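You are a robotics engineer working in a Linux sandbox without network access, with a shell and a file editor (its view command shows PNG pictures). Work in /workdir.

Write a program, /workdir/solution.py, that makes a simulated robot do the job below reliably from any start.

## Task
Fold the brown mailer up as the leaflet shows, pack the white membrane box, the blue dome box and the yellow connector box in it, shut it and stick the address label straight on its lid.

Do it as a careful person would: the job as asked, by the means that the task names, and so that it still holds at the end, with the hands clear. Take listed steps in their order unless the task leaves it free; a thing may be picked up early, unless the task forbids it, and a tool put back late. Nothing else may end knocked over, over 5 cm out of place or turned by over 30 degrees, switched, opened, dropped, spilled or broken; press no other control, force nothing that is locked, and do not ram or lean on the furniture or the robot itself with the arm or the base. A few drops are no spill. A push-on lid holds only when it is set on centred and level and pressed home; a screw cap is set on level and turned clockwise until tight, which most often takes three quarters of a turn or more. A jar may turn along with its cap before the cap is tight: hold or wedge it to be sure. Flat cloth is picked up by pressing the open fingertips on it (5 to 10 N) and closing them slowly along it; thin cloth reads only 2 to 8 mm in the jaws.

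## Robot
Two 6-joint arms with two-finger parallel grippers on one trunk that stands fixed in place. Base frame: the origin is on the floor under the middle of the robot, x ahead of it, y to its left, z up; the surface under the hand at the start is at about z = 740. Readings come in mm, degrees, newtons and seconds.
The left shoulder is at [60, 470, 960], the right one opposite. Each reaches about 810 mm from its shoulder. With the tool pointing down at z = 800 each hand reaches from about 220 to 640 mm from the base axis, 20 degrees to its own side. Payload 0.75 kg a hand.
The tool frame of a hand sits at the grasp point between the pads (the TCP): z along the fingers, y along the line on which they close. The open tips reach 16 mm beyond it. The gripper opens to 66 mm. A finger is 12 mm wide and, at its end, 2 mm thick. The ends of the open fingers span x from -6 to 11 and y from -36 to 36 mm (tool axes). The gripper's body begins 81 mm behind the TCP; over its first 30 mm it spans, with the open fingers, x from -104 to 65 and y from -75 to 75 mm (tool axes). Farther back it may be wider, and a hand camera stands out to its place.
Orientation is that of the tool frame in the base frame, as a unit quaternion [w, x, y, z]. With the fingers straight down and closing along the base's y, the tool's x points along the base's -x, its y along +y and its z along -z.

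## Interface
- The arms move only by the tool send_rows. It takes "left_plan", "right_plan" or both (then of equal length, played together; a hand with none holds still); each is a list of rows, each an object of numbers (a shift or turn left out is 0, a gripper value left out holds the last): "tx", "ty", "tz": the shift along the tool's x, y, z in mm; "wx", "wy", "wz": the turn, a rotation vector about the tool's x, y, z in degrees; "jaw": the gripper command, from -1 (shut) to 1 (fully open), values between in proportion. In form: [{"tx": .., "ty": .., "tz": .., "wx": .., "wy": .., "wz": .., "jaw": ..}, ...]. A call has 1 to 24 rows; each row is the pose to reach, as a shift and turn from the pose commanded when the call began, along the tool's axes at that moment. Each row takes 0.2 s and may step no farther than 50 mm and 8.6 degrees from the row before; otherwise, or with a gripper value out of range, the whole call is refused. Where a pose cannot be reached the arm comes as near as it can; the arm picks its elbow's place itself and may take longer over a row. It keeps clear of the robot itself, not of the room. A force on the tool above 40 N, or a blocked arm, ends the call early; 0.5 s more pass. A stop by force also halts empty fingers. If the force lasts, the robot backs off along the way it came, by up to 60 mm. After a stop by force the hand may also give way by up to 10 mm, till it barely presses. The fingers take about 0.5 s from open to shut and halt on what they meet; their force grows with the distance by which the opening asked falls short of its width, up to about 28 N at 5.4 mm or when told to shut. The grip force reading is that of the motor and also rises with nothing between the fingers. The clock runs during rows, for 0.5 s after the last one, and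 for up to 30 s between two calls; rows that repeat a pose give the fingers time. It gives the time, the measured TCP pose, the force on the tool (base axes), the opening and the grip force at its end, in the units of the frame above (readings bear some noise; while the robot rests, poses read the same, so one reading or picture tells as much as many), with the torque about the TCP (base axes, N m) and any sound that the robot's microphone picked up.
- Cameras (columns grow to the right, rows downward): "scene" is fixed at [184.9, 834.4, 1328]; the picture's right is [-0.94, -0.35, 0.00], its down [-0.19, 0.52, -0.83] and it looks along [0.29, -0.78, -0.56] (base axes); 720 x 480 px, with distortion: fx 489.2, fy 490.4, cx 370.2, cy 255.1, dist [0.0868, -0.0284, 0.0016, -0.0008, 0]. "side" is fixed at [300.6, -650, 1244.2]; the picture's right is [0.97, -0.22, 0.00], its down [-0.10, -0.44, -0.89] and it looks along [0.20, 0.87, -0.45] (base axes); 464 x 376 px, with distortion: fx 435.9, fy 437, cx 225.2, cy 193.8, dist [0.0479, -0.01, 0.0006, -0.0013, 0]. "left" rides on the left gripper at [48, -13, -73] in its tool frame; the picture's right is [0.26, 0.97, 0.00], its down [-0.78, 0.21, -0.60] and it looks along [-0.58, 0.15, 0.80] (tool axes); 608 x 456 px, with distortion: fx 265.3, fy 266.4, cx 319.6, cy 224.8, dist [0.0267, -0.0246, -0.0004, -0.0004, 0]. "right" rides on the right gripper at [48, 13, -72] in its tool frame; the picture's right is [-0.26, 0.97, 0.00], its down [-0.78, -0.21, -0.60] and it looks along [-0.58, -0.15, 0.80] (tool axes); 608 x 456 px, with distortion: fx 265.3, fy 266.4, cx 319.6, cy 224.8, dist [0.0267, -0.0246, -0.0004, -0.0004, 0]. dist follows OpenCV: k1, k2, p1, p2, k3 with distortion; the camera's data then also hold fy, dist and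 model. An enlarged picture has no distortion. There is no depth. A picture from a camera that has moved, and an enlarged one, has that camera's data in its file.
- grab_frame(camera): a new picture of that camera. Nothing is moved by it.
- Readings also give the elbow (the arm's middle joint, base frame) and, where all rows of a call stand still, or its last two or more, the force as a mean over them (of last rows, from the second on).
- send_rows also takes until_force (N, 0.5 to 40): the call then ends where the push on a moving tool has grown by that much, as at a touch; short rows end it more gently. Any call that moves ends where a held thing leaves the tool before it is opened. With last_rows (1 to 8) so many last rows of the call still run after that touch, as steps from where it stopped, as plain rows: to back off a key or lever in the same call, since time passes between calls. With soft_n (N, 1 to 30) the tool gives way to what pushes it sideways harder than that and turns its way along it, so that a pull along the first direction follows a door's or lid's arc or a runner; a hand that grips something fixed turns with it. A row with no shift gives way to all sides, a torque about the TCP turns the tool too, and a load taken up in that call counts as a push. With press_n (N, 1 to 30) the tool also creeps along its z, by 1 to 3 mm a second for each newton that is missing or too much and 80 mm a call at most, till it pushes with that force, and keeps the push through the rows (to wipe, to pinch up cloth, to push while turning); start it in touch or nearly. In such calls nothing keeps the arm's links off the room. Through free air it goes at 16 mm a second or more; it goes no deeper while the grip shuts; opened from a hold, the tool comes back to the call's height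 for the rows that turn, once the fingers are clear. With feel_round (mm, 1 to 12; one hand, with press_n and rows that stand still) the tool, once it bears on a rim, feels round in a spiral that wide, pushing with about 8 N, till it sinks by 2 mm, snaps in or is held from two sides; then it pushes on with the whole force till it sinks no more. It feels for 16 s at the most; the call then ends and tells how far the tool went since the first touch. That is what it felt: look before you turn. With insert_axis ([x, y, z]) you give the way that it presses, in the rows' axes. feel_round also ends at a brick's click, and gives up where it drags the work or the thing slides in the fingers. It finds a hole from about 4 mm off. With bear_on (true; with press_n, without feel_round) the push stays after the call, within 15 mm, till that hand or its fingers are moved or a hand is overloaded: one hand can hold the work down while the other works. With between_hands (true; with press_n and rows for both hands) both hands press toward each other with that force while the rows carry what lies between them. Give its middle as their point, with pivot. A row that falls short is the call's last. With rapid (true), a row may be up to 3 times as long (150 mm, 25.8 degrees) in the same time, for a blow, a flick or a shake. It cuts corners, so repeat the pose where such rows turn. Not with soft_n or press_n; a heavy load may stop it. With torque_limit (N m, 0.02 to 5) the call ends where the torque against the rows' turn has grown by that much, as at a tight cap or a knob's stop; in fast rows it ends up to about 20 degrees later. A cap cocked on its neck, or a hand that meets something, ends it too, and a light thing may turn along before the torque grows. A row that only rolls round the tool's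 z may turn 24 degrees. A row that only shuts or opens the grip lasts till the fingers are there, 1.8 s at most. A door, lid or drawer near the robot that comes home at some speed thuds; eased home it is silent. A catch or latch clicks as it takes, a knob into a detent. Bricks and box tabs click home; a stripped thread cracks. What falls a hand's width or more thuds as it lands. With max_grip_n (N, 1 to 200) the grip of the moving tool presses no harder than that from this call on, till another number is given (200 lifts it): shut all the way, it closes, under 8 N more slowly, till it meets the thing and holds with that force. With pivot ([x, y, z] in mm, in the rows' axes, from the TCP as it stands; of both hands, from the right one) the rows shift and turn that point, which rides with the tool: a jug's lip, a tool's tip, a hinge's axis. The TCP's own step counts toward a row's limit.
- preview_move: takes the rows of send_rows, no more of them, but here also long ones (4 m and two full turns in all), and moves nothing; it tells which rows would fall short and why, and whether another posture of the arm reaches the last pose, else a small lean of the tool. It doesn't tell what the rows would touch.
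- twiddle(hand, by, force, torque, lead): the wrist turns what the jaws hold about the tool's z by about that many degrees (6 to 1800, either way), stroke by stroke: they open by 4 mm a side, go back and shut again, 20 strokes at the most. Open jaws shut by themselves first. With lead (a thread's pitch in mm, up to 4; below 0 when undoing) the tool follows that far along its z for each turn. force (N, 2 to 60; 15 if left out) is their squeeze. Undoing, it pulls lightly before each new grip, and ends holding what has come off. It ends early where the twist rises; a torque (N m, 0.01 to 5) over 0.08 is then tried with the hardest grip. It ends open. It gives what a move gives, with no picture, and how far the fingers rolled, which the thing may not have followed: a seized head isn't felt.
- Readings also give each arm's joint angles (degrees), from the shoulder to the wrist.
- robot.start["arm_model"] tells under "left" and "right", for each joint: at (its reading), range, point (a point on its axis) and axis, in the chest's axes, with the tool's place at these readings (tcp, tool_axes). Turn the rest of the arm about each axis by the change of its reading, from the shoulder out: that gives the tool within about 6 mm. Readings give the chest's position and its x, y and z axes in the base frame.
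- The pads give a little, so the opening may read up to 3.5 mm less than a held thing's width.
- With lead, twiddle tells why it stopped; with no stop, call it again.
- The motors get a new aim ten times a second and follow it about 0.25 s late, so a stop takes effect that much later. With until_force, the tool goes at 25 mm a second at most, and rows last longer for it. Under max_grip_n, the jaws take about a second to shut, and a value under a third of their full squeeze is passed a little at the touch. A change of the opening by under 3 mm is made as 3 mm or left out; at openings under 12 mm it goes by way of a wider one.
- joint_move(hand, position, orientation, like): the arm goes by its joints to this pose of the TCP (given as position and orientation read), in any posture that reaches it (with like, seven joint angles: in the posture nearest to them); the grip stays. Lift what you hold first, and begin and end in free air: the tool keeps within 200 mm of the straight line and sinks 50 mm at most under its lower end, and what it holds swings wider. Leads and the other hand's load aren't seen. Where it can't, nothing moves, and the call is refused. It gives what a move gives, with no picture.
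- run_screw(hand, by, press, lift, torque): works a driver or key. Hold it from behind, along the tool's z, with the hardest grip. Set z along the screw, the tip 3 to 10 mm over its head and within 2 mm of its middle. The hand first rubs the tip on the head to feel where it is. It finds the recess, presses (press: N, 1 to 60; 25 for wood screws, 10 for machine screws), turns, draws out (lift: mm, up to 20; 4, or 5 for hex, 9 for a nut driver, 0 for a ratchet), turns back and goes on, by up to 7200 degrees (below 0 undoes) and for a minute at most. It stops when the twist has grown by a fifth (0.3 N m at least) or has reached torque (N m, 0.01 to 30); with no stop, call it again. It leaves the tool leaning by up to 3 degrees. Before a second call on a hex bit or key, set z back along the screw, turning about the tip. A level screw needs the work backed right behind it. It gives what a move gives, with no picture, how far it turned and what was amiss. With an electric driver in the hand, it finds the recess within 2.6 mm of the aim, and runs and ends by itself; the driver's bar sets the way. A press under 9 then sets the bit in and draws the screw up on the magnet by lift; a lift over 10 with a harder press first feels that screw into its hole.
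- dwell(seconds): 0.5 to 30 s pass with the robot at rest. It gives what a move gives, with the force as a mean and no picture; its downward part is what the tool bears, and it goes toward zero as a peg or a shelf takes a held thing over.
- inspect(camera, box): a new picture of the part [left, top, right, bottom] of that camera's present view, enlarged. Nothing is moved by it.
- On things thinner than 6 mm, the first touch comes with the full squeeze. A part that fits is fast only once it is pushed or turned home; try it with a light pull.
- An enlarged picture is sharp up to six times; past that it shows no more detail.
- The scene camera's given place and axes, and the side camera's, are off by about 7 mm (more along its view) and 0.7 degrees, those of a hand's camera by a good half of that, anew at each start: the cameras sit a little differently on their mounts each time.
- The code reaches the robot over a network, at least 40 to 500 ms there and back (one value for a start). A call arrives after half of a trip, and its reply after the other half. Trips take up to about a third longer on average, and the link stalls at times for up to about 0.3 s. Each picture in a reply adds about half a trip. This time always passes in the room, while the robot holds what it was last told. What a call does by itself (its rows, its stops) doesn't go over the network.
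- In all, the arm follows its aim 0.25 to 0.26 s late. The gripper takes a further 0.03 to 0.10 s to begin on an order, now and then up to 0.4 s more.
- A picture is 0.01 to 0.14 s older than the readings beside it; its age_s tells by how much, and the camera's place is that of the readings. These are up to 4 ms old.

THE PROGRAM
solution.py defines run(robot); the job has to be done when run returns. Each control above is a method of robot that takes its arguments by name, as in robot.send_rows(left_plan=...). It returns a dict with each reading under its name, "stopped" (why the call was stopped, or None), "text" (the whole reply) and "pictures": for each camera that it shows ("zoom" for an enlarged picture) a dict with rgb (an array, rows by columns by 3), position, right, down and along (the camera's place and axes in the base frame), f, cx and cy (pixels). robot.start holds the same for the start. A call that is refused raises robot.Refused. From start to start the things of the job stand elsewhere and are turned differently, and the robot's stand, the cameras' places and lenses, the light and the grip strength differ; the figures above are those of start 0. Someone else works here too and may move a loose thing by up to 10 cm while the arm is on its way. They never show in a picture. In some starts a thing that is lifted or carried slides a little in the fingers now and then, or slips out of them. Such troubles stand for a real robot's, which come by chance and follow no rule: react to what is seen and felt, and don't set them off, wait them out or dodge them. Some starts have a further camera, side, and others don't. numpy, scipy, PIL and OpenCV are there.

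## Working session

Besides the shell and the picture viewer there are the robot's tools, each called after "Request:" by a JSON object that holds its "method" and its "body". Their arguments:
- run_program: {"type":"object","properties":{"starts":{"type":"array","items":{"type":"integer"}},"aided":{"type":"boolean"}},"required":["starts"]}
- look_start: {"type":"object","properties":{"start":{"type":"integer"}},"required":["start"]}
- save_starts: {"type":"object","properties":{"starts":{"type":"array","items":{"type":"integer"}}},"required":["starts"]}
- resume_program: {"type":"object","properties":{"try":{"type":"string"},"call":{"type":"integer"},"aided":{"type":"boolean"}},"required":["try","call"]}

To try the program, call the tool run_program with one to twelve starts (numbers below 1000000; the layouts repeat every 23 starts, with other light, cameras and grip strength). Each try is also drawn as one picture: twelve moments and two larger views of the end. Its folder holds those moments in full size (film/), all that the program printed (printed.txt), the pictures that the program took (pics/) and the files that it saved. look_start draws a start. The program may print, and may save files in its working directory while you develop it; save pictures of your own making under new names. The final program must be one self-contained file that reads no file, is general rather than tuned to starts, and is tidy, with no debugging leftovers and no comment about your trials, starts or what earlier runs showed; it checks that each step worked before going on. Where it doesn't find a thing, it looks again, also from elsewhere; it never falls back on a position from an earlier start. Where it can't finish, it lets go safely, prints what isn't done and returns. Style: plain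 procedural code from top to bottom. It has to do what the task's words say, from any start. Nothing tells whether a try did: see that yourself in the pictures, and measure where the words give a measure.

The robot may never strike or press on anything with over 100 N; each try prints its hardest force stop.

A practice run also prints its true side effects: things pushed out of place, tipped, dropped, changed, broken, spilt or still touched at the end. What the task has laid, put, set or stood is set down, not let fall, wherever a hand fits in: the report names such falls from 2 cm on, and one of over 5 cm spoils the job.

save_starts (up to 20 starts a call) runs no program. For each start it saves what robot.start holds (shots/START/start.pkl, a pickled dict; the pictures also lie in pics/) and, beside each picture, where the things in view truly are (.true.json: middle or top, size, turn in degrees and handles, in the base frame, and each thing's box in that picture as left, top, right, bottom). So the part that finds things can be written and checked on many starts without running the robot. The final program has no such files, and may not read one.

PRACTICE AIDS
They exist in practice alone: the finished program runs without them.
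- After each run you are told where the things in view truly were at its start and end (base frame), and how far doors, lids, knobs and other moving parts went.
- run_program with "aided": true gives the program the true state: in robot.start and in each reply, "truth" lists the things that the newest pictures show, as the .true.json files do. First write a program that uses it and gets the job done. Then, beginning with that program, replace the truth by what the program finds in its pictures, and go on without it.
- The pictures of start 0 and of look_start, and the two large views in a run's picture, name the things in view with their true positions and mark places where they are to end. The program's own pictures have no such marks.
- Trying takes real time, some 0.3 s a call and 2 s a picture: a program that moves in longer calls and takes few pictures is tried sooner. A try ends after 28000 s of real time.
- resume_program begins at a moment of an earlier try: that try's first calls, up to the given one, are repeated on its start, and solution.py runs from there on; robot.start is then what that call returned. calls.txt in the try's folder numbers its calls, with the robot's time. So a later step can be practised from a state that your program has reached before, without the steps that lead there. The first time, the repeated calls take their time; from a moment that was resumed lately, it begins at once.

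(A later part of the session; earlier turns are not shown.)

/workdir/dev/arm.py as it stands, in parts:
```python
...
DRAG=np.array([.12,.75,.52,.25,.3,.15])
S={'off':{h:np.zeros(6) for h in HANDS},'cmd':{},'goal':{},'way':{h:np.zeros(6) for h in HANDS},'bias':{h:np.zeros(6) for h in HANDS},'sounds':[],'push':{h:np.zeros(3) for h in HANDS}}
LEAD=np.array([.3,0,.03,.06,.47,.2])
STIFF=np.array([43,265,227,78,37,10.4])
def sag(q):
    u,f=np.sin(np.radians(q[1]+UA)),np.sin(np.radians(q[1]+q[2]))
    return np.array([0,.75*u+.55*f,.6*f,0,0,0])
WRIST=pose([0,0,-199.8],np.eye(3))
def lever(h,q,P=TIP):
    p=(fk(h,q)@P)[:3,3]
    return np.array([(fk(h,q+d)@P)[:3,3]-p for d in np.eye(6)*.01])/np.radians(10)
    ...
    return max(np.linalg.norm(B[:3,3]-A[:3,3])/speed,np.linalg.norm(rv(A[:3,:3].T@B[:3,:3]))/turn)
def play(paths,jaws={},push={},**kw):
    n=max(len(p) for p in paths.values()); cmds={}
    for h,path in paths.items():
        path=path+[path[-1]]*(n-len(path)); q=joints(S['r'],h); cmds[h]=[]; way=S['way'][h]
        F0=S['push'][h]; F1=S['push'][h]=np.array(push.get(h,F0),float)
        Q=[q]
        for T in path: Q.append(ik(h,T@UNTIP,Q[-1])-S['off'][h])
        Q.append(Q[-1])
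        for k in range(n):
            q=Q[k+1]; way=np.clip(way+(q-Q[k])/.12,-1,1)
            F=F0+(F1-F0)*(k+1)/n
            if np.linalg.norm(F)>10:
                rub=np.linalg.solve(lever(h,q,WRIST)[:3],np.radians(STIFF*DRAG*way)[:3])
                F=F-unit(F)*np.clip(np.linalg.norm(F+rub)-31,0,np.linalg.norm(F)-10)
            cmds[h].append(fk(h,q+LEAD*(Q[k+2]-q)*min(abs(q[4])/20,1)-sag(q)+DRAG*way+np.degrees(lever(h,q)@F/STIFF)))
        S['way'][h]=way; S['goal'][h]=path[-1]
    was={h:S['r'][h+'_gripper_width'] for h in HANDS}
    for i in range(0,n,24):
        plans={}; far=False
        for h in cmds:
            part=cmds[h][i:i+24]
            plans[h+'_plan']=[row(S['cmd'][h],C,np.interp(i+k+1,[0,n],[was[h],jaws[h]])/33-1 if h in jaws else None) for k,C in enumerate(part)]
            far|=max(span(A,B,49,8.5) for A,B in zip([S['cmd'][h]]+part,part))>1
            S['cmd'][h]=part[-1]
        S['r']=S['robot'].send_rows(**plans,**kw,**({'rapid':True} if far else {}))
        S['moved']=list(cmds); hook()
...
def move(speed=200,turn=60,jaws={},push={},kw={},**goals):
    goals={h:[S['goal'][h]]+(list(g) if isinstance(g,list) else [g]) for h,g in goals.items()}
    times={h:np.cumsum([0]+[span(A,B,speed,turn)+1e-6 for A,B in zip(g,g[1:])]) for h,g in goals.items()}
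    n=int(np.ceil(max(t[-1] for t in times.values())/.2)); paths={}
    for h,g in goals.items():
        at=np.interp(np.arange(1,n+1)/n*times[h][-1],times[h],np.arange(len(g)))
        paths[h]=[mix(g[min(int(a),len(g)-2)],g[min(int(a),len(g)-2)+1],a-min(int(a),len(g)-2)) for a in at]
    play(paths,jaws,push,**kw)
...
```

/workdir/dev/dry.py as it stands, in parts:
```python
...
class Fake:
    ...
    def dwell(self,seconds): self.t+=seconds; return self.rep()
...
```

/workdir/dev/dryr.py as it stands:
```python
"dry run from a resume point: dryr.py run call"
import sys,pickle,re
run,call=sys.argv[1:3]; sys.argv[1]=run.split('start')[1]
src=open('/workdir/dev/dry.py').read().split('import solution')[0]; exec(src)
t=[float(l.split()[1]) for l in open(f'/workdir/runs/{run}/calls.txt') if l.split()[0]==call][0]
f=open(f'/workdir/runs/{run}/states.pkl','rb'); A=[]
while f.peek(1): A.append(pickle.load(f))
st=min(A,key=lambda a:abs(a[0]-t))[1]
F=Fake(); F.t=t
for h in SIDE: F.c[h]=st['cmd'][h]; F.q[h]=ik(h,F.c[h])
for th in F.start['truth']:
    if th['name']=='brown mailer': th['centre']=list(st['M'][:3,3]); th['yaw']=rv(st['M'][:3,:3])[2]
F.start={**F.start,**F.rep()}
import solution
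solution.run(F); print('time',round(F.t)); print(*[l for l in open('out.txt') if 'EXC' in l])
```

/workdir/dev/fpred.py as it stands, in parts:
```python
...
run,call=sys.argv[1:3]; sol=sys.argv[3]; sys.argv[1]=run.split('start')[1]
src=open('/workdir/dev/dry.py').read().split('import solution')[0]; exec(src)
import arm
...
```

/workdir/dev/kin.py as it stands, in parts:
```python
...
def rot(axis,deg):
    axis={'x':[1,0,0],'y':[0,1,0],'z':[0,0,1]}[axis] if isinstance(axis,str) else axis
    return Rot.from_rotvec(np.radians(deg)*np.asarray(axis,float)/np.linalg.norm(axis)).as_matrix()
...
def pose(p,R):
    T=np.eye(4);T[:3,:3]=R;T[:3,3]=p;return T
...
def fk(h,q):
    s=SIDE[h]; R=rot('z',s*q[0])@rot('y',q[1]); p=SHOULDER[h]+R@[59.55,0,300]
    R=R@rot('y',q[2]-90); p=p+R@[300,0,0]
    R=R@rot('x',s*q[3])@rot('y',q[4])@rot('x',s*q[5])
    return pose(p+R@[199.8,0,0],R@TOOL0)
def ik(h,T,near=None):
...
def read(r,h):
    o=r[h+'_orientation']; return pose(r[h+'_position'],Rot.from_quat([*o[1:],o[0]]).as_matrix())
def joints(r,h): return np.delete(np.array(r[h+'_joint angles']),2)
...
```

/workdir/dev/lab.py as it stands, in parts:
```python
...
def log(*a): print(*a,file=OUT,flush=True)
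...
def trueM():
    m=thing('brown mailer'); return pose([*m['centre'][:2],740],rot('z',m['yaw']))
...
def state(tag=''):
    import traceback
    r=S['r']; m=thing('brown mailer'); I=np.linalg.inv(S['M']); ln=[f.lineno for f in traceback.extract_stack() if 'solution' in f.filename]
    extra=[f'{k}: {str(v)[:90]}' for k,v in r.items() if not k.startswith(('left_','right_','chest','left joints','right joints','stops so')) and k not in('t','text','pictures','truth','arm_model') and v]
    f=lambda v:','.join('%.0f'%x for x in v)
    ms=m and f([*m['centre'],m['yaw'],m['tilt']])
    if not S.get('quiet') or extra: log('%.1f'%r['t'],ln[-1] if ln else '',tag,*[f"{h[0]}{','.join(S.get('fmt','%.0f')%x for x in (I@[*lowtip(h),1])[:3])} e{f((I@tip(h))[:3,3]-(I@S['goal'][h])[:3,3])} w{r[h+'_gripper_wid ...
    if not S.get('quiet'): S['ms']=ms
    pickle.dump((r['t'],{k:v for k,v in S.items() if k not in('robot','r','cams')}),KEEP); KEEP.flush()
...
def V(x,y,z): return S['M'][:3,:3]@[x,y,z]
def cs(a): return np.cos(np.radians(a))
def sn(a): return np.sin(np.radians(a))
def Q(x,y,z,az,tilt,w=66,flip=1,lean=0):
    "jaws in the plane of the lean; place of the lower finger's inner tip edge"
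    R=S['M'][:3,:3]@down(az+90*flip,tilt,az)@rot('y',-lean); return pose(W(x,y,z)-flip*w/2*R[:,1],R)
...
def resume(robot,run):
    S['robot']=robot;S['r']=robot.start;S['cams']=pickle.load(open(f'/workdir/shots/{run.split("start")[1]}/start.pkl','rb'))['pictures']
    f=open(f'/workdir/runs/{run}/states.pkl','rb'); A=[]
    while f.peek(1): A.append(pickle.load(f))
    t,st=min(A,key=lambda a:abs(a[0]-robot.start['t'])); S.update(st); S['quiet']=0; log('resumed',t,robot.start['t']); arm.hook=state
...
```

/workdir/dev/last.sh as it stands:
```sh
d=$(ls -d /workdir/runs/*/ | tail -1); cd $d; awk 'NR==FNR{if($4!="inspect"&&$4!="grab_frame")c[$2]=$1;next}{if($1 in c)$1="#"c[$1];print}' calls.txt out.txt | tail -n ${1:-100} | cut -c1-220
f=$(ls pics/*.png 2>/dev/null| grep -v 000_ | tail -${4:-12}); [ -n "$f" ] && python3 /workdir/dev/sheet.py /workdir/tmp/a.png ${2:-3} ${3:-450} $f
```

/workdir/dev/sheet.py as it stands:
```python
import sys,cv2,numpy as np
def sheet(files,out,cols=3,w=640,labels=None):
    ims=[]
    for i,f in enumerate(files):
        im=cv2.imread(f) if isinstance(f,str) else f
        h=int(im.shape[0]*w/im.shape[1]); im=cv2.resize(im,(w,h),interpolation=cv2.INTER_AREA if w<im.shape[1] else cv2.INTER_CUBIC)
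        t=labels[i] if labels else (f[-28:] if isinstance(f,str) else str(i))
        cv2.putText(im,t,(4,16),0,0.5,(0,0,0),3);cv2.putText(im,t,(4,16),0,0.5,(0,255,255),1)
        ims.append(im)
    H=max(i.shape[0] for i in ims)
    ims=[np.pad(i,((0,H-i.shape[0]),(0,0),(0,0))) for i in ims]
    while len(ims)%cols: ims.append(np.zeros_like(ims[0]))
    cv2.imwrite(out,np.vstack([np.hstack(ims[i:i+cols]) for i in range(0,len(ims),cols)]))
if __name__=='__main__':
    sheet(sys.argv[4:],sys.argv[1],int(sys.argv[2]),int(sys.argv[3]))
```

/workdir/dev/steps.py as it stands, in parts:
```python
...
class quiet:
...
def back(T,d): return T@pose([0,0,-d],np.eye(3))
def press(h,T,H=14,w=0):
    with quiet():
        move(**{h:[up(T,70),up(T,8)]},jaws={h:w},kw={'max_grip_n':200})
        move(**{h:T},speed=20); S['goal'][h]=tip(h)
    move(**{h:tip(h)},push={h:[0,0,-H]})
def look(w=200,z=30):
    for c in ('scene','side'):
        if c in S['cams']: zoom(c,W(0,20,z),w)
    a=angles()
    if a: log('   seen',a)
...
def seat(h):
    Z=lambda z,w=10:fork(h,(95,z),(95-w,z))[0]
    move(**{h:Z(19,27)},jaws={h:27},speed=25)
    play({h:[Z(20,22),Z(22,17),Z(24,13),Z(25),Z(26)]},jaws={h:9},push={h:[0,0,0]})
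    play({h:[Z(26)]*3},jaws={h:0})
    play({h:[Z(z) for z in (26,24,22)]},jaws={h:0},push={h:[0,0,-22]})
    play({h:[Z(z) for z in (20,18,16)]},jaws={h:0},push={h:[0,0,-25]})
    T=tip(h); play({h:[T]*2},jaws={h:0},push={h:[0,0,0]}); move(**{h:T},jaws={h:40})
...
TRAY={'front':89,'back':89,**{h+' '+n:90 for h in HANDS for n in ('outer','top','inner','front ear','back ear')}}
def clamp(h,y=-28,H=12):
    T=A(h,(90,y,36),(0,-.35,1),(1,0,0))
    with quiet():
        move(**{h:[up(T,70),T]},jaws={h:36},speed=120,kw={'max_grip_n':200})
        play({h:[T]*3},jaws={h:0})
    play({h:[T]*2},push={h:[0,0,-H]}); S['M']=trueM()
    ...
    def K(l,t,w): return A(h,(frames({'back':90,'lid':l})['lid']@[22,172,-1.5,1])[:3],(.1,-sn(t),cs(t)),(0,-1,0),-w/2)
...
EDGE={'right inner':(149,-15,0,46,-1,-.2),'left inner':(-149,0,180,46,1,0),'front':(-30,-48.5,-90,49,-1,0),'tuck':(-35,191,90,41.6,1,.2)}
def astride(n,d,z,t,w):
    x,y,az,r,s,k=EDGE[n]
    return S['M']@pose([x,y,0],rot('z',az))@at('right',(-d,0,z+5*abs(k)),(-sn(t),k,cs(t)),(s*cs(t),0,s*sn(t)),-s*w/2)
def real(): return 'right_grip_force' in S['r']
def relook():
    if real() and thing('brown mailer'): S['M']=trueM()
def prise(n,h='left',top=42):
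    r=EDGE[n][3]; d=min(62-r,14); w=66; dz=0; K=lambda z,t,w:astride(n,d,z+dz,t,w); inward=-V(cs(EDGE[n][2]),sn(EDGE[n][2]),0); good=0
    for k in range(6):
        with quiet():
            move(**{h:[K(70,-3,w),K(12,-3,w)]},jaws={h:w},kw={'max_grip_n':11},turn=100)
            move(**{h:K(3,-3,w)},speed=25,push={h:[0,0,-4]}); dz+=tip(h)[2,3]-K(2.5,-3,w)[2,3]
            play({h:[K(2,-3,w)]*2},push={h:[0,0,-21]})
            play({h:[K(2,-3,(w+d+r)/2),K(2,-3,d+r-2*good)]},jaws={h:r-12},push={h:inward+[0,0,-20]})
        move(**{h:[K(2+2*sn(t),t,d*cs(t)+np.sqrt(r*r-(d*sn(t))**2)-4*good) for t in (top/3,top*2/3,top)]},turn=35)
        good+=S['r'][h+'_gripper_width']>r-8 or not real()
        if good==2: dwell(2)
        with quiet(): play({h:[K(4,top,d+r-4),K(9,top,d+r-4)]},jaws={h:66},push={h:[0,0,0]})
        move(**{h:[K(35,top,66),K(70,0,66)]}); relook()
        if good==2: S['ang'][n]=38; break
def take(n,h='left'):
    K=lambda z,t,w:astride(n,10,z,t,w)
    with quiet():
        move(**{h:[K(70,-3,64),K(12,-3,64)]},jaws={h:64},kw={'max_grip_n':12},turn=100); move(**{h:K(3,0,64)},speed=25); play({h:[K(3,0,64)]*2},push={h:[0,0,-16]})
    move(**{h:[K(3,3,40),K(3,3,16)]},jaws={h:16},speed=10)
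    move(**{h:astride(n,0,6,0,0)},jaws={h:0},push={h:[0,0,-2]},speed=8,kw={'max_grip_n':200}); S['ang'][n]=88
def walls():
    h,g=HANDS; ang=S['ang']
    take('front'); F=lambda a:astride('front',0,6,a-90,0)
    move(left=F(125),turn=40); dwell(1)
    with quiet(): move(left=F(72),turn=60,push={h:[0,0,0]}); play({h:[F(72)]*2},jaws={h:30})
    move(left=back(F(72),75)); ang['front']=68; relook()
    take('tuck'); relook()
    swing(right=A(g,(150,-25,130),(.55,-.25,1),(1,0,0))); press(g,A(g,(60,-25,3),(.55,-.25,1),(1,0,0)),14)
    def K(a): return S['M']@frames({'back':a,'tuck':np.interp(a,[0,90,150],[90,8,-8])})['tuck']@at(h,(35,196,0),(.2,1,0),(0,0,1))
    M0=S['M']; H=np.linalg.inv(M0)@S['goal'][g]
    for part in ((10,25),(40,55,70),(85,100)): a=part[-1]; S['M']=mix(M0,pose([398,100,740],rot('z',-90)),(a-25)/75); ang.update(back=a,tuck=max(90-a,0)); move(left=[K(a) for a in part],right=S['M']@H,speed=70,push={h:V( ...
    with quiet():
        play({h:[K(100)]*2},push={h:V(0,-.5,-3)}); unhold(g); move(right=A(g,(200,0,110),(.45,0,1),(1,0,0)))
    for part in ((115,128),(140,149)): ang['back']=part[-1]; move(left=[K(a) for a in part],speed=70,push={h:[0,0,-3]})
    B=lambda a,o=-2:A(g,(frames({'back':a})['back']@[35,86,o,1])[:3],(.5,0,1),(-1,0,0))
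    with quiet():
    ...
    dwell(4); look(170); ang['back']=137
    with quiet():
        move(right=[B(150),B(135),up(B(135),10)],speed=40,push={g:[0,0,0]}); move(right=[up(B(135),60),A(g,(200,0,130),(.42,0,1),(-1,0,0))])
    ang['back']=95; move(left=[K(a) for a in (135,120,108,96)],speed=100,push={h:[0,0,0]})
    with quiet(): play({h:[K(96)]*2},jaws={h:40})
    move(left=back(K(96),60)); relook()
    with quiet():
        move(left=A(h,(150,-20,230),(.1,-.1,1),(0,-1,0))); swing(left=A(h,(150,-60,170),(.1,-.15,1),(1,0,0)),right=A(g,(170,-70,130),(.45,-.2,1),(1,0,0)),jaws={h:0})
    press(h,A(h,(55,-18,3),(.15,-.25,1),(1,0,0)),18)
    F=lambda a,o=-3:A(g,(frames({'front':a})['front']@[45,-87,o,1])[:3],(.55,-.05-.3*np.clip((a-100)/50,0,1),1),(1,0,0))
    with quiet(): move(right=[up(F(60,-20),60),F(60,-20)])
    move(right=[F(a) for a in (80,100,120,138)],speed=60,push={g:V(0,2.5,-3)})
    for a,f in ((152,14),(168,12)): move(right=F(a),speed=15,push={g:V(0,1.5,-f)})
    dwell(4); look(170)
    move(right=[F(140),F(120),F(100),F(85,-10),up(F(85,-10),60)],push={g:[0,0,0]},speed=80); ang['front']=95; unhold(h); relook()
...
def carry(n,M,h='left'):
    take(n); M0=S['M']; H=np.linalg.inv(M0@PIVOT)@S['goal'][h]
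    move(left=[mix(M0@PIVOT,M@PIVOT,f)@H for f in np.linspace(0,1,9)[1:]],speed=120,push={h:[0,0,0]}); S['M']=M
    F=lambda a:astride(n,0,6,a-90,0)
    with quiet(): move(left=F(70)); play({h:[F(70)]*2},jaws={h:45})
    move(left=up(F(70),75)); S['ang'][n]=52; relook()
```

Request:
{"method": "resume_program", "body": {"try": "074_start12", "call": 38, "aided": true}}

```text
start 12: the program ran to its end; ended at 82 s after 21 calls; force stops 0; side effects: none; picture: runs/076_start12/film.png
truly, at the start (base frame, mm): brown mailer middle [395.0, 18.0, 741.0], turned -88.0 degrees; white membrane box middle [310.0, 208.0, 748.0], turned -102.0 degrees; brown mailer inside top [399.0, 18.0, 743.0], turned -88.0 degrees; blue dome box middle [494.0, 276.0, 748.0], turned -14.0 degrees; yellow connector box middle [623.0, 177.0, 748.0], turned -95.0 degrees; address label middle [299.0, -358.0, 815.0], turned -80.0 degrees; brown mailer right front ear middle [328.0, -95.0, 741.0], turned to -0.0 degrees (shut 90.0, open 0.0); brown mailer right outer wall middle [400.0, -100.0, 741.0], turned to -0.0 degrees (shut 90.0, open 0.0); brown mailer right wall top middle [401.0, -128.0, 741.0], turned to 0.0 degrees (shut 90.0, open 0.0); brown mailer right inner wall middle [402.0, -155.0, 741.0], turned to 0.0 degrees (shut 90.0, open 0.0); brown mailer front wall middle [322.0, 15.0, 741.0], turned to 0.0 degrees (shut 90.0, open 0.0); brown mailer right back ear middle [471.0, -90.0, 741.0], turned to 0.0 degrees (shut 90.0, open 0.0); brown mailer back wall middle [468.0, 21.0, 741.0], turned to -0.0 degrees (shut 90.0, open 0.0); brown mailer left inner wall middle [388.0, 191.0, 741.0], turned to 0.0 degrees (shut 90.0, open 0.0); brown mailer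 left wall top middle [389.0, 164.0, 741.0], turned to 0.0 degrees (shut 90.0, open 0.0); brown mailer right lid wing middle [544.0, -76.0, 741.0], turned to 0.0 degrees (shut 90.0, open 0.0)
truly, at the end (base frame, mm): brown mailer middle [367.0, 137.0, 741.0], turned -77.0 degrees; white membrane box middle [320.0, 432.0, 748.0], turned 180.0 degrees; brown mailer inside top [371.0, 138.0, 743.0], turned -77.0 degrees; blue dome box middle [447.0, 428.0, 748.0], turned 0.0 degrees; yellow connector box middle [628.0, 175.0, 748.0], turned -94.0 degrees; address label middle [299.0, -358.0, 815.0], turned -80.0 degrees; brown mailer left outer wall middle [340.0, 252.0, 741.0], turned to -0.0 degrees (shut 90.0, open 0.0); brown mailer left wall top middle [334.0, 279.0, 742.0], turned to 0.9 degrees (shut 90.0, open 0.0); brown mailer left inner wall middle [328.0, 306.0, 742.0], turned to 0.1 degrees (shut 90.0, open 0.0); brown mailer left back ear middle [412.0, 261.0, 742.0], turned to 0.8 degrees (shut 90.0, open 0.0); brown mailer left front ear middle [272.0, 229.0, 742.0], turned to 0.1 degrees (shut 90.0, open 0.0); brown mailer left lid wing middle [486.0, 266.0, 742.0], turned to 0.3 degrees (shut 90.0, open 0.0); brown mailer back wall middle [438.0, 153.0, 741.0], turned to -0.0 degrees (shut 90.0, open 0.0); brown mailer front wall middle [296.0, 121.0, 742.0], turned to 0.5 degrees (shut 90.0, open 0.0); brown mailer lid middle [508.0, 169.0, 742.0], turned to 0.1 degrees (shut 90.0, open 0.0); label feeder middle [359.0, -348.0, 777.0], turned -80.0 degrees
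truly, parts that move: brown mailer right front ear turns from 90 (shut) to 0 (open) degrees: -0 at the start, -0 to -0 on the way, -0 at the end; brown mailer right outer wall turns from 90 (shut) to 0 (open) degrees: -0 at the start, -0 to -0 on the way, -0 at the end; brown mailer right wall top turns from 90 (shut) to 0 (open) degrees: 0 at the start, 0 to 0 on the way, 0 at the end; brown mailer right inner wall turns from 90 (shut) to 0 (open) degrees: 0 at the start, 0 to 0 on the way, 0 at the end; brown mailer front wall turns from 90 (shut) to 0 (open) degrees: 0 at the start, 0 to 0.5 on the way, 0.5 at the end; brown mailer right back ear turns from 90 (shut) to 0 (open) degrees: 0 at the start, 0 to 0 on the way, 0 at the end; brown mailer back wall turns from 90 (shut) to 0 (open) degrees: -0 at the start, -0 to -0 on the way, -0 at the end; brown mailer left inner wall turns from 90 (shut) to 0 (open) degrees: 0 at the start, 0 to 0.1 on the way, 0.1 at the end
```

```bash
cd /workdir; sh dev/last.sh 120 3 450 6
```

```text
resumed 56.6 56.6
a [-127.7    1.4   71.3] F [ 2.3 -2.5 -1.9] tau [ 0.2  0.3 -0.9  0.1 -0.6] kerr [-0.0  7.2 -2.4  0.1  0.5] sag [3.4 1.7] way [ 1.0 -1.0  1.0]
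(40, 0) [-129.0   -1.3   39.6] F [ 0.3 -0.4  1.8] tau [ 0.0 -0.6 -0.4  0.1  0.1] kerr [ 0.0 -0.2  0.2  0.3  0.2] sag [3.4 1.5] way [0.3 1.0 1.0]
(20, 0) [-130.3   -0.2   20.0] F [ 0.8 -0.9  1.8] tau [ 0.1 -0.7 -0.7  0.1 -0.1] kerr [-0.1 -0.6  0.3  0.2  0.1] sag [3.4 1.4] way [-0.4  1.0  1.0]
(40, 0) [-128.6    0.6   41.2] F [-0.4  0.6 -2.6] tau [-0.1  0.9  0.7  0.0  0.0] kerr [-0.1  6.7  2.3  0.0  0.1] sag [3.4 1.6] way [ 0.6 -1.0 -1.0]
(70, 0) [-128.0    0.0   70.9] F [ 0.4  0.2 -2.4] tau [-0.2  0.7  0.3 -0.0 -0.2] kerr [0.0 6.7 2.5 0.0 0.0] sag [3.4 1.7] way [ 0.7 -1.0 -1.0]
(70, 30) [-99.7   0.1  70.3] F [-2.2  2.4  0.7] tau [-0.2  0.0  1.0 -0.1  0.5] kerr [-0.2  0.5  3.2  0.3  0.0] sag [3.6 1.8] way [ 1.0  1.0 -1.0]
(70, 0) [-129.0    0.9   70.2] F [ 2.1 -3.2 -1.8] tau [ 0.4  0.3 -0.9  0.2 -0.6] kerr [ 0.1  6.7 -0.4 -0.1  0.1] sag [3.4 1.7] way [-1.0 -1.0  1.0]
(12, 0) [-131.3   -2.5    9.8] F [-0.1  0.0  1.4] tau [ 0.1 -0.3 -0.1 -0.0  0.2] kerr [-0.0  0.5  1.2  0.4  0.1] sag [3.5 1.4] way [-0.9  1.0  1.0]
dwell [-131.7   -2.7    9.3] F [-0.6  0.9  2.0] tau [-0.1 -0.4  0.2 -0.1  0.3] kerr [-0.0  0.9  1.6  0.4  0.0] sag [3.5 1.4] way [-0.9  1.0  1.0]
6 [-128.6    0.8    6.1] F [-2.6  1.6  1.3] tau [0.1 0.3 1.3 0.0 0.7] kerr [-0.1  0.2  2.7  0.5  0.3] sag [3.5 1.4] way [ 0.1  1.0 -0.9]
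3 [-128.3    1.3    3.5] F [-1.5  1.0 12.4] tau [ 0.0 -3.8 -1.1  0.1  0.6] kerr [-0.0 -0.3 -0.0 -0.3  0.2] sag [3.5 1.3] way [1.0 1.0 0.4]
1 [-128.3    1.2    3.4] F [-0.9  2.5 14.7] tau [-0.5 -4.5 -1.3 -0.2  0.6] kerr [-0.1 -1.8 -0.9 -0.2  0.3] sag [3.5 1.3] way [0.3 1.0 1.0]
f5 [-128.3    1.3    3.3] F [ 0.0  0.7 24.4] tau [-0.2 -8.3 -3.7  0.0  0.3] kerr [-0.2 -3.5 -1.4  0.2  0.2] sag [3.5 1.3] way [1.0 1.0 1.0]
f10 [-128.5    1.3    3.3] F [-2.2  0.9 25.6] tau [ 0.2 -8.5 -3.3  0.1  0.5] kerr [-0.0 -5.3 -1.0 -0.2  0.0] sag [3.5 1.3] way [1.0 1.0 0.6]
f15 [-128.3    1.3    3.3] F [-2.8  3.2 25.7] tau [-0.3 -8.2 -2.5 -0.1  0.8] kerr [-0.0 -7.0 -0.1 -0.4  0.0] sag [3.5 1.3] way [ 0.3  1.0 -0.6]
f10 [-128.3    1.3    3.3] F [-4.8  2.9 24.6] tau [ 0.2 -7.5 -1.7  0.1  1.1] kerr [-0.2 -5.3 -0.2  0.1  0.2] sag [3.5 1.3] way [ 0.4  1.0 -0.2]
f5 [-128.3    1.3    3.3] F [-3.9  3.6 22.5] tau [-0.2 -6.8 -1.4 -0.0  1.1] kerr [-0.2 -3.5 -0.3  0.6  0.3] sag [3.5 1.3] way [1.0 1.0 0.3]
f0 [-128.3    1.3    3.4] F [-0.7  1.4 17.3] tau [-0.2 -5.7 -2.2 -0.1  0.4] kerr [-0.2 -1.8 -0.4  0.6  0.3] sag [3.5 1.3] way [1.0 1.0 0.7]
3 [-128.3    1.2    3.5] F [ 1.6 -1.9 11.8] tau [ 0.2 -4.7 -3.1  0.1 -0.5] kerr [-0.2 -0.3 -0.9  0.6 -0.3] sag [3.5 1.3] way [1.0 1.0 1.0]
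6 [-130.5   -1.5    5.0] F [ 1.8 -1.6 -1.7] tau [ 0.1  0.0 -0.9  0.0 -0.6] kerr [ 0.0  7.6 -0.5 -0.2  0.0] sag [3.5 1.3] way [ 1.0 -1.0  1.0]
12 [-130.8   -2.9   11.3] F [ 1.1 -0.4 -2.4] tau [-0.1  0.4 -0.3 -0.0 -0.4] kerr [ 0.2  7.4  0.7 -0.6  0.1] sag [3.5 1.4] way [-0.5 -1.0  0.4]
```

```bash
cd /workdir
cat > solution.py <<'E'
import sys
sys.path.insert(0,'/workdir/dev')
from steps import *
def jac(h,q):
    T=fk(h,q); return np.array([np.r_[(fk(h,q+d)[:3,3]-T[:3,3])/1000,np.radians(rv(fk(h,q+d)[:3,:3]@T[:3,:3].T))] for d in np.eye(6)*.01])/np.radians(.01)
def rep(h,tag):
    r=S['r']; q=joints(r,h); qc=ik(h,S['cmd'][h],q); F=np.r_[r[h+'_contact_force'],r[h+'_moment']]
    log(tag,(np.linalg.inv(S['M'])@tip(h))[:3,3],(np.linalg.inv(S['M'])@S['goal'][h])[:3,3],'F',F,'tau',(jac(h,q)@F)[:5],'kerr',(np.radians(q-qc)*STIFF)[:5],'sag',(np.radians(sag(q))*STIFF)[1:3],'way',S['way'][h][:3])
@safe
def run(robot):
    resume(robot,'075_start12'); S['quiet']=1; h='left'
    rep(h,'a'); dwell(1); rep(h,'b'); dwell(1); rep(h,'b'); log(S['r']['text'])
E
```

```text
(no output)
```

Request:
{"method": "resume_program", "body": {"try": "075_start12", "call": 62, "aided": true}}

```text
start 12: the program ran to its end; ended at 89 s after 2 calls; force stops 0; side effects: none; picture: runs/077_start12/film.png
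truly, at the start (base frame, mm): brown mailer middle [395.0, 18.0, 741.0], turned -88.0 degrees; white membrane box middle [310.0, 208.0, 748.0], turned -102.0 degrees; brown mailer inside top [399.0, 18.0, 743.0], turned -88.0 degrees; blue dome box middle [494.0, 276.0, 748.0], turned -14.0 degrees; yellow connector box middle [623.0, 177.0, 748.0], turned -95.0 degrees; address label middle [299.0, -358.0, 815.0], turned -80.0 degrees; brown mailer right front ear middle [328.0, -95.0, 741.0], turned to -0.0 degrees (shut 90.0, open 0.0); brown mailer right outer wall middle [400.0, -100.0, 741.0], turned to -0.0 degrees (shut 90.0, open 0.0); brown mailer right wall top middle [401.0, -128.0, 741.0], turned to 0.0 degrees (shut 90.0, open 0.0); brown mailer right inner wall middle [402.0, -155.0, 741.0], turned to 0.0 degrees (shut 90.0, open 0.0); brown mailer front wall middle [322.0, 15.0, 741.0], turned to 0.0 degrees (shut 90.0, open 0.0); brown mailer right back ear middle [471.0, -90.0, 741.0], turned to 0.0 degrees (shut 90.0, open 0.0); brown mailer back wall middle [468.0, 21.0, 741.0], turned to -0.0 degrees (shut 90.0, open 0.0); brown mailer left inner wall middle [388.0, 191.0, 741.0], turned to 0.0 degrees (shut 90.0, open 0.0); brown mailer left wall top middle [389.0, 164.0, 741.0], turned to 0.0 degrees (shut 90.0, open 0.0); brown mailer right lid wing middle [544.0, -76.0, 741.0], turned to 0.0 degrees (shut 90.0, open 0.0)
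truly, at the end (base frame, mm): brown mailer middle [385.0, 104.0, 742.0], turned -78.0 degrees; white membrane box middle [320.0, 432.0, 748.0], turned 180.0 degrees; brown mailer inside top [389.0, 105.0, 743.0], turned -78.0 degrees; blue dome box middle [447.0, 428.0, 748.0], turned 0.0 degrees; yellow connector box middle [630.0, 175.0, 748.0], turned -91.0 degrees; address label middle [299.0, -358.0, 815.0], turned -80.0 degrees; brown mailer left inner wall middle [349.0, 267.0, 758.0], turned to 42.2 degrees (shut 90.0, open 0.0); brown mailer left wall top middle [354.0, 247.0, 742.0], turned to 1.4 degrees (shut 90.0, open 0.0); brown mailer left outer wall middle [360.0, 219.0, 742.0], turned to -0.0 degrees (shut 90.0, open 0.0); brown mailer left back ear middle [431.0, 227.0, 742.0], turned to 0.8 degrees (shut 90.0, open 0.0); brown mailer left front ear middle [291.0, 197.0, 742.0], turned to 0.1 degrees (shut 90.0, open 0.0); brown mailer left lid wing middle [505.0, 232.0, 742.0], turned to 0.4 degrees (shut 90.0, open 0.0); brown mailer back wall middle [456.0, 120.0, 742.0], turned to 0.0 degrees (shut 90.0, open 0.0); brown mailer front wall middle [314.0, 89.0, 742.0], turned to 0.5 degrees (shut 90.0, open 0.0); label feeder middle [359.0, -348.0, 777.0], turned -80.0 degrees; brown mailer lid middle [526.0, 135.0, 742.0], turned to -0.0 degrees (shut 90.0, open 0.0)
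truly, parts that move: brown mailer right front ear turns from 90 (shut) to 0 (open) degrees: -0 at the start, -0 to -0 on the way, -0 at the end; brown mailer right outer wall turns from 90 (shut) to 0 (open) degrees: -0 at the start, -0 to -0 on the way, -0 at the end; brown mailer right wall top turns from 90 (shut) to 0 (open) degrees: 0 at the start, 0 to 0 on the way, 0 at the end; brown mailer right inner wall turns from 90 (shut) to 0 (open) degrees: 0 at the start, 0 to 0 on the way, 0 at the end; brown mailer front wall turns from 90 (shut) to 0 (open) degrees: 0 at the start, 0 to 0.5 on the way, 0.5 at the end; brown mailer right back ear turns from 90 (shut) to 0 (open) degrees: 0 at the start, 0 to 0 on the way, 0 at the end; brown mailer back wall turns from 90 (shut) to 0 (open) degrees: -0 at the start, -0 to -0 on the way, 0 at the end; brown mailer left inner wall turns from 90 (shut) to 0 (open) degrees: 0 at the start, 0 to 89 on the way, 42.2 at the end
```

```bash
cd /workdir; head -30 runs/077_start12/out.txt | cut -c1-300
```

```text
resumed 86.2 86.2
a [-168.3   -1.1    2.0] [-168.0    0.0    2.1] F [-1.8 -0.8 30.1  1.0  0.4  0.2] tau [ 0.4 -9.6 -3.9  0.2  0.9] kerr [ 0.1 -6.9 -2.6  0.3  0.4] sag [3.5 1.3] way [-1.0  1.0 -0.0]
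b [-168.5   -1.0    1.9] [-168.0    0.0    2.1] F [-1.8 -1.0 33.9  1.1  0.5  0.2] tau [  0.5 -10.9  -4.5   0.1   0.9] kerr [ 0.1 -6.9 -2.6  0.2  0.3] sag [3.5 1.3] way [-1.0  1.0 -0.0]
b [-168.6   -1.0    1.9] [-168.0    0.0    2.1] F [-1.8 -0.2 33.5  1.1  0.5  0.2] tau [  0.2 -10.6  -4.2   0.0   1.0] kerr [ 0.1 -6.9 -2.2  0.2  0.3] sag [3.5 1.3] way [-1.0  1.0 -0.0]
t: 89.3
left_position: [354.3, 270.7, 757.2]
left_orientation: [0.003, -0.083, 0.996, -0.025]
left_contact_force: [-1.8, -0.2, 33.5]
left_mean force: [-1.54, -0.71, 34.13]
left_moment: [1.14, 0.46, 0.23]
left_gripper_width: 65.2
left_grip_force: 0.0
left_joint angles: [32.9, 25.2, 0.0, 121.1, 4.0, 31.8, 39.0]
left_elbow: [212.0, 370.9, 1206.0]
right_position: [434.2, -202.5, 916.7]
right_orientation: [-0.271, 0.955, 0.094, 0.073]
right_contact_force: [1.3, 1.0, -0.7]
right_mean force: [1.01, 0.32, -0.77]
right_moment: [0.02, 0.03, 0.0]
right_gripper_width: 0.0
right_grip_force: 15.9
right_joint angles: [24.4, 14.3, 0.0, 105.9, 37.8, 46.8, 169.8]
right_elbow: [180.1, -416.0, 1236.0]
chest position: [-0.4, -0.3, 959.9]
chest axes: [[1.0, 0.0, 0.0005], [0.0, 1.0, 0.0004], [-0.0005, -0.0004, 1.0]]
```

```bash
cd /workdir; python3 - <<'E'
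s=open('dev/arm.py').read()
old=s[s.index("def play("):s.index("    was={h:")]
new='''def play(paths,jaws={},push={},**kw):
    n=max(len(p) for p in paths.values()); cmds={}
    bears={h:np.linalg.norm(push.get(h,S['push'][h]))>5 for h in paths}; rest=any(bears.values())
    for h,path in paths.items():
        path=path+[path[-1]]*(n+rest+1-len(path)); Q=[joints(S['r'],h)]; cmds[h]=[]; way=S['way'][h]
        F0=S['push'][h]; F1=S['push'][h]=np.array(push.get(h,F0),float)
        for T in path: Q.append(ik(h,T@UNTIP,Q[-1])-S['off'][h])
        if np.linalg.norm(F0)>5: Q[0]=ik(h,S['goal'][h]@UNTIP,Q[0])-S['off'][h]
        for k in range(n+rest):
            q=Q[k+1]; way=np.clip(way*(not bears[h])+(q-Q[k])/.12,-1,1); F=F0+(F1-F0)*min((k+1)/n,1)
            cmds[h].append(fk(h,q+LEAD*(Q[k+2]-q)*min(abs(q[4])/20,1)-sag(q)+DRAG*way+np.degrees(lever(h,q)@F/STIFF)))
        S['way'][h]=way; S['goal'][h]=path[-1]
'''
s=s.replace(old,new).replace("for i in range(0,n,24):","for i in range(0,n+rest,24):")
open('dev/arm.py','w').write(s)
s=open('dev/steps.py').read()
old=s[s.index("def prise("):s.index("def take(")]
new='''NAMES={'left inner':'left inner wall','right inner':'right inner wall','front':'front wall','tuck':'tuck flap'}
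def prise(n,h='left',top=42):
    r=EDGE[n][3]; d=min(62-r,14); K=lambda z,t,w:astride(n,d,z,t,w); inward=-V(cs(EDGE[n][2]),sn(EDGE[n][2]),0); a=0
    for k in range(6):
        with quiet():
            move(**{h:[K(70,-3,66),K(10,-3,66)]},jaws={h:66},kw={'max_grip_n':11},turn=100)
        play({h:[K(z,-3,66) for z in (6,3,2)]},push={h:[0,0,-21]})
        with quiet(): play({h:[K(2,-3,(66+d+r)/2),K(2,-3,d+r*cs(a))]},jaws={h:r-12},push={h:inward+[0,0,-21]})
        move(**{h:[K(2+2*sn(t),t,d*cs(t)+np.sqrt(r*r-(d*sn(t))**2)-a/5) for t in (top/3,top*2/3,top)]},turn=35)
        w=S['r'][h+'_gripper_width']
        with quiet():
            move(**{h:K(3.5,top,(w+66)/2+(d+r-6-w)/2)},jaws={h:66},push={h:[0,0,-6]},speed=20); play({h:[K(z,top,64) for z in (5,10)]},push={h:[0,0,0]})
        move(**{h:[K(35,top,66),K(70,0,66)]}); relook()
        a=[t['now'] for t in S['r']['truth'] if NAMES[n].split(' wall')[0].split(' flap')[0] in t['name'] and 'ear' not in t['name']][0] if real() else 40
        if a>33: S['ang'][n]=a; break
'''
s=s.replace(old,new).replace("def press(h,T,H=14","def press(h,T,H=18").replace("(1,0,0)),14)","(1,0,0)),18)").replace("def clamp(h,y=-28,H=12)","def clamp(h,y=-28,H=15)")
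s=s.replace("push={h:[0,0,-22]}","push={h:[0,0,-24]}").replace("push={h:[0,0,-25]}","push={h:[0,0,-28]}").replace("[K(3,0,64)]*2},push={h:[0,0,-16]}","[K(3,0,64)]*2},push={h:[0,0,-18]}")
open('dev/steps.py','w').write(s)
E
grep -o 'brown mailer [a-z ]*' -h shots/12/pics/*.true.json | sort -u | tr '\n' ';'
cat > solution.py <<'E'
import sys
sys.path.insert(0,'/workdir/dev')
from steps import *
@safe
def run(robot):
    resume(robot,'074_start12'); S['M']=trueM()
    prise('left inner'); carry('left inner',pose([345,140,740],rot('z',-90)))
    for n in ('right inner','tuck','front'): prise(n)
    walls(); look()
E
python3 dev/dryr.py 074_start12 38 | grep -v 168.0
```

```text
brown mailer back wall;brown mailer front wall;brown mailer inside;brown mailer left inner wall;brown mailer left wall top;brown mailer right back ear;brown mailer right front ear;brown mailer right inner wall;brown mailer right lid wing;brown mailer right outer wall;brown mailer right wall top;line | [9, 214] | right d405-platform 7
line | [9, 217] | right d405-platform 5
line | [9, 217] | left rail-tuck -4
line | [9, 227] | right cam-lid 5
line | [9, 233] | left cam-tuck 8
time 198
```

```bash
cd /workdir; python3 - <<'E'
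s=open('dev/steps.py').read()
s=s.replace("and 'ear' not in t['name']][0] if real() else 40","and 'ear' not in t['name']] or [a+20*(w>r-8 or a>0)]; a=a[0] if real() else 40")
open('dev/steps.py','w').write(s)
E
python3 dev/dryr.py 074_start12 38 | tail -2
```

```text
time 198
```

Request:
{"method": "resume_program", "body": {"try": "074_start12", "call": 38, "aided": true}}

```text
start 12: the program ran to its end; ended at 63 s after 4 calls; force stops 1, the hardest at 42 N; side effects: pk box left side is still touched; picture: runs/078_start12/film.png
truly, at the start (base frame, mm): brown mailer middle [395.0, 18.0, 741.0], turned -88.0 degrees; white membrane box middle [310.0, 208.0, 748.0], turned -102.0 degrees; brown mailer inside top [399.0, 18.0, 743.0], turned -88.0 degrees; blue dome box middle [494.0, 276.0, 748.0], turned -14.0 degrees; yellow connector box middle [623.0, 177.0, 748.0], turned -95.0 degrees; address label middle [299.0, -358.0, 815.0], turned -80.0 degrees; brown mailer right front ear middle [328.0, -95.0, 741.0], turned to -0.0 degrees (shut 90.0, open 0.0); brown mailer right outer wall middle [400.0, -100.0, 741.0], turned to -0.0 degrees (shut 90.0, open 0.0); brown mailer right wall top middle [401.0, -128.0, 741.0], turned to 0.0 degrees (shut 90.0, open 0.0); brown mailer right inner wall middle [402.0, -155.0, 741.0], turned to 0.0 degrees (shut 90.0, open 0.0); brown mailer front wall middle [322.0, 15.0, 741.0], turned to 0.0 degrees (shut 90.0, open 0.0); brown mailer right back ear middle [471.0, -90.0, 741.0], turned to 0.0 degrees (shut 90.0, open 0.0); brown mailer back wall middle [468.0, 21.0, 741.0], turned to -0.0 degrees (shut 90.0, open 0.0); brown mailer left inner wall middle [388.0, 191.0, 741.0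], turned to 0.0 degrees (shut 90.0, open 0.0); brown mailer left wall top middle [389.0, 164.0, 741.0], turned to 0.0 degrees (shut 90.0, open 0.0); brown mailer right lid wing middle [544.0, -76.0, 741.0], turned to 0.0 degrees (shut 90.0, open 0.0)
truly, at the end (base frame, mm): brown mailer middle [369.0, 132.0, 741.0], turned -78.0 degrees; white membrane box middle [320.0, 432.0, 748.0], turned 180.0 degrees; brown mailer inside top [373.0, 133.0, 743.0], turned -78.0 degrees; blue dome box middle [447.0, 428.0, 748.0], turned 0.0 degrees; yellow connector box middle [628.0, 175.0, 748.0], turned -94.0 degrees; address label middle [299.0, -358.0, 815.0], turned -80.0 degrees; brown mailer left inner wall middle [334.0, 300.0, 751.0], turned to 21.1 degrees (shut 90.0, open 0.0); brown mailer left wall top middle [339.0, 275.0, 742.0], turned to 1.8 degrees (shut 90.0, open 0.0); brown mailer left outer wall middle [345.0, 248.0, 741.0], turned to -0.1 degrees (shut 90.0, open 0.0); brown mailer left back ear middle [416.0, 255.0, 742.0], turned to 0.8 degrees (shut 90.0, open 0.0); brown mailer left front ear middle [276.0, 226.0, 742.0], turned to 0.1 degrees (shut 90.0, open 0.0); brown mailer left lid wing middle [491.0, 259.0, 742.0], turned to 0.3 degrees (shut 90.0, open 0.0); brown mailer back wall middle [440.0, 147.0, 742.0], turned to 0.0 degrees (shut 90.0, open 0.0); brown mailer front wall middle [297.0, 118.0, 742.0], turned to 0.5 degrees (shut 90.0, open 0.0); label feeder middle [359.0, -348.0, 777.0], turned -80.0 degrees; brown mailer lid middle [510.0, 162.0, 742.0], turned to 0.0 degrees (shut 90.0, open 0.0)
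truly, parts that move: brown mailer right front ear turns from 90 (shut) to 0 (open) degrees: -0 at the start, -0 to -0 on the way, -0 at the end; brown mailer right outer wall turns from 90 (shut) to 0 (open) degrees: -0 at the start, -0 to -0 on the way, -0 at the end; brown mailer right wall top turns from 90 (shut) to 0 (open) degrees: 0 at the start, 0 to 0 on the way, 0 at the end; brown mailer right inner wall turns from 90 (shut) to 0 (open) degrees: 0 at the start, 0 to 0 on the way, 0 at the end; brown mailer front wall turns from 90 (shut) to 0 (open) degrees: 0 at the start, 0 to 0.5 on the way, 0.5 at the end; brown mailer right back ear turns from 90 (shut) to 0 (open) degrees: 0 at the start, 0 to 0 on the way, 0 at the end; brown mailer back wall turns from 90 (shut) to 0 (open) degrees: -0 at the start, -0 to -0 on the way, 0 at the end; brown mailer left inner wall turns from 90 (shut) to 0 (open) degrees: 0 at the start, 0 to 21.1 on the way, 21.1 at the end
```

```bash
cd /workdir; sh dev/last.sh 120 3 450 6
```

```text
resumed 56.6 56.6
#40 7 l-171,-1,2 e-3,-1,2 w66/0 F32
#42 7 l-136,3,5 e-5,3,3 w64/0 F9 369,132,741,-78,0 liw=21 lwt=2 stopped: stopped in row 8 (left hand): the force on the tool passed its limit at 42 N (the readings stopped in row 8 (left hand): the force on the tool pass
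EXC  RuntimeError('stop')
```

```bash
cd /workdir; python3 - <<'E'
s=open('dev/arm.py').read()
s=s.replace("            cmds[h].append(fk(h,q+LEAD","""            if np.linalg.norm(F)>10:
                rub=np.linalg.solve(lever(h,q,WRIST)[:3],np.radians(STIFF*DRAG*way)[:3])
                F=F*next((f for f in np.arange(1,.5,-.05) if np.linalg.norm(f*F+rub)<31),.5)
            cmds[h].append(fk(h,q+LEAD""")
open('dev/arm.py','w').write(s)
s=open('dev/steps.py').read()
s=s.replace("for z in (6,3,2)]},push={h:[0,0,-21]})","for z in (7,4,3.5)]},push={h:[0,0,-18]})").replace("[K(2,-3,(66+d+r)/2),K(2,-3,d+r*cs(a))]},jaws={h:r-12},push={h:inward+[0,0,-21]}","[K(3.5,-3,(66+d+r)/2),K(3.5,-3,d+r*cs(a))]},jaws={h:r-12},push={h:inward+[0,0,-19]}").replace("K(2+2*sn(t),t,d*cs(t)+np.sqrt(r*r-(d*sn(t))**2)-a/5)","K(3.5+2*sn(t),t,d*cs(t)+np.sqrt(r*r-(d*sn(t))**2)-a/5)").replace("kw={'max_grip_n':11}","kw={'max_grip_n':10}").replace("K(3.5,top,(w+66)","K(5,top,(w+66)").replace("K(z,top,64) for z in (5,10)","K(z,top,64) for z in (6,11)")
open('dev/steps.py','w').write(s)
E
python3 dev/dryr.py 074_start12 38 | tail -2
```

```text
time 198
```

Request:
{"method": "resume_program", "body": {"try": "074_start12", "call": 38, "aided": true}}

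```text
start 12: the program ran to its end; ended at 123 s after 45 calls; force stops 0; side effects: none; picture: runs/079_start12/film.png
truly, at the start (base frame, mm): brown mailer middle [395.0, 18.0, 741.0], turned -88.0 degrees; white membrane box middle [310.0, 208.0, 748.0], turned -102.0 degrees; brown mailer inside top [399.0, 18.0, 743.0], turned -88.0 degrees; blue dome box middle [494.0, 276.0, 748.0], turned -14.0 degrees; yellow connector box middle [623.0, 177.0, 748.0], turned -95.0 degrees; address label middle [299.0, -358.0, 815.0], turned -80.0 degrees; brown mailer right front ear middle [328.0, -95.0, 741.0], turned to -0.0 degrees (shut 90.0, open 0.0); brown mailer right outer wall middle [400.0, -100.0, 741.0], turned to -0.0 degrees (shut 90.0, open 0.0); brown mailer right wall top middle [401.0, -128.0, 741.0], turned to 0.0 degrees (shut 90.0, open 0.0); brown mailer right inner wall middle [402.0, -155.0, 741.0], turned to 0.0 degrees (shut 90.0, open 0.0); brown mailer front wall middle [322.0, 15.0, 741.0], turned to 0.0 degrees (shut 90.0, open 0.0); brown mailer right back ear middle [471.0, -90.0, 741.0], turned to 0.0 degrees (shut 90.0, open 0.0); brown mailer back wall middle [468.0, 21.0, 741.0], turned to -0.0 degrees (shut 90.0, open 0.0); brown mailer left inner wall middle [388.0, 191.0, 741.0], turned to 0.0 degrees (shut 90.0, open 0.0); brown mailer left wall top middle [389.0, 164.0, 741.0], turned to 0.0 degrees (shut 90.0, open 0.0); brown mailer right lid wing middle [544.0, -76.0, 741.0], turned to 0.0 degrees (shut 90.0, open 0.0)
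truly, at the end (base frame, mm): brown mailer middle [367.0, 154.0, 742.0], turned -100.0 degrees; white membrane box middle [320.0, 432.0, 748.0], turned 180.0 degrees; brown mailer inside top [371.0, 154.0, 743.0], turned -100.0 degrees; blue dome box middle [447.0, 428.0, 748.0], turned 0.0 degrees; yellow connector box middle [628.0, 175.0, 748.0], turned -94.0 degrees; address label middle [299.0, -358.0, 815.0], turned -80.0 degrees; brown mailer tuck flap middle [576.0, 116.0, 742.0], turned to 0.0 degrees (shut 90.0, open 0.0); brown mailer lid middle [509.0, 129.0, 742.0], turned to 0.0 degrees (shut 90.0, open 0.0); brown mailer left lid wing middle [528.0, 226.0, 742.0], turned to 0.3 degrees (shut 90.0, open 0.0); brown mailer back wall middle [439.0, 141.0, 742.0], turned to -0.0 degrees (shut 90.0, open 0.0); brown mailer right lid wing middle [492.0, 31.0, 742.0], turned to 0.5 degrees (shut 90.0, open 0.0); brown mailer left back ear middle [457.0, 251.0, 742.0], turned to 0.7 degrees (shut 90.0, open 0.0); brown mailer right back ear middle [418.0, 33.0, 742.0], turned to 0.7 degrees (shut 90.0, open 0.0); label feeder middle [359.0, -348.0, 777.0], turned -80.0 degrees; brown mailer left outer wall middle [388.0, 271.0, 742.0], turned to -0.0 degrees (shut 90.0, open 0.0); brown mailer left wall top middle [393.0, 298.0, 742.0], turned to 1.0 degrees (shut 90.0, open 0.0)
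truly, parts that move: brown mailer right front ear turns from 90 (shut) to 0 (open) degrees: -0 at the start, -0 to 0.7 on the way, 0.6 at the end; brown mailer right outer wall turns from 90 (shut) to 0 (open) degrees: -0 at the start, -0.2 to 0.8 on the way, -0 at the end; brown mailer right wall top turns from 90 (shut) to 0 (open) degrees: 0 at the start, -0.6 to 11.3 on the way, 1.3 at the end; brown mailer right inner wall turns from 90 (shut) to 0 (open) degrees: 0 at the start, 0 to 88.9 on the way, 42.9 at the end; brown mailer front wall turns from 90 (shut) to 0 (open) degrees: 0 at the start, 0 to 0.5 on the way, 0.5 at the end; brown mailer right back ear turns from 90 (shut) to 0 (open) degrees: 0 at the start, 0 to 0.7 on the way, 0.7 at the end; brown mailer back wall turns from 90 (shut) to 0 (open) degrees: -0 at the start, -0 to 0.1 on the way, -0 at the end; brown mailer left inner wall turns from 90 (shut) to 0 (open) degrees: 0 at the start, 0 to 89 on the way, 43.9 at the end
```

```bash
cd /workdir; sh dev/last.sh 120 3 450 6
```

```text
resumed 56.6 56.6
#40 7 l-171,-2,2 e-3,-2,0 w66/0 F22
#42 7 l-136,3,5 e-1,3,-1 w56/10 F32 370,133,741,-78,0 liw=53
#45 7 l-168,0,70 e-0,0,-0 w66/0 F-2 370,132,742,-78,0 liw=23 lwt=1
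#47 7 l-172,-4,2 e-4,-4,0 w66/1 F25
#49 7 l-139,-2,5 e3,-2,-7 w31/0 F19 liw=89 lwt=11
#52 7 l-168,0,71 e0,0,1 w66/0 F-1 376,126,742,-78,0 liw=43 lwt=1
#56 7 l-148,0,4 e-1,0,1 w16/0 F19 376,127,741,-78,0 liw=76 lwt=7
#57 7 l-149,-0,5 e-0,-0,-1 w2/20 F-1 376,125,742,-78,0 liw=84
#58 7 l-165,3,7 e1,-0,1 w2/20 F-2 348,139,741,-89,0 liw=80 low=2
#61 7 l-171,1,77 e-1,1,4 w45/0 F-2 345,132,742,-90,0 liw=44 low=-0 lwt=1
#63 8 l167,-16,2 e-1,-1,-1 w64/0 F18
#65 8 l137,-17,4 e-7,-2,-10 w32/0 F17 358,139,742,-95,0 riw=14
#68 8 l169,-16,73 e1,-1,2 w66/0 F0 359,141,742,-96,0
#70 8 l167,-16,2 e-1,-1,-1 w66/0 F16
#72 8 l137,-19,5 e-1,-6,-5 w42/9 F17 365,150,742,-99,0 riw=58
#75 8 l169,-14,72 e1,1,1 w66/0 F0 366,153,742,-99,0 riw=25
#77 8 l166,-15,2 e-2,0,-1 w65/0 F17
#79 8 l137,-16,4 e-5,-1,-8 w32/0 F18 367,151,742,-100,0 riw=89 rwt=11
#82 8 l169,-17,72 e1,-2,1 w66/0 F0 367,154,742,-100,0 riw=43 rwt=1
#83 8 l-36,209,35 e-1,-0,26 w66/0 F1 left hand out of reach, approached as far as the arm can: row 10 (row 10: joint 2 at its end (1 is at the shoulder); short by 24.0 mm and 1.0 degree
EXC  RuntimeError('stop')
```

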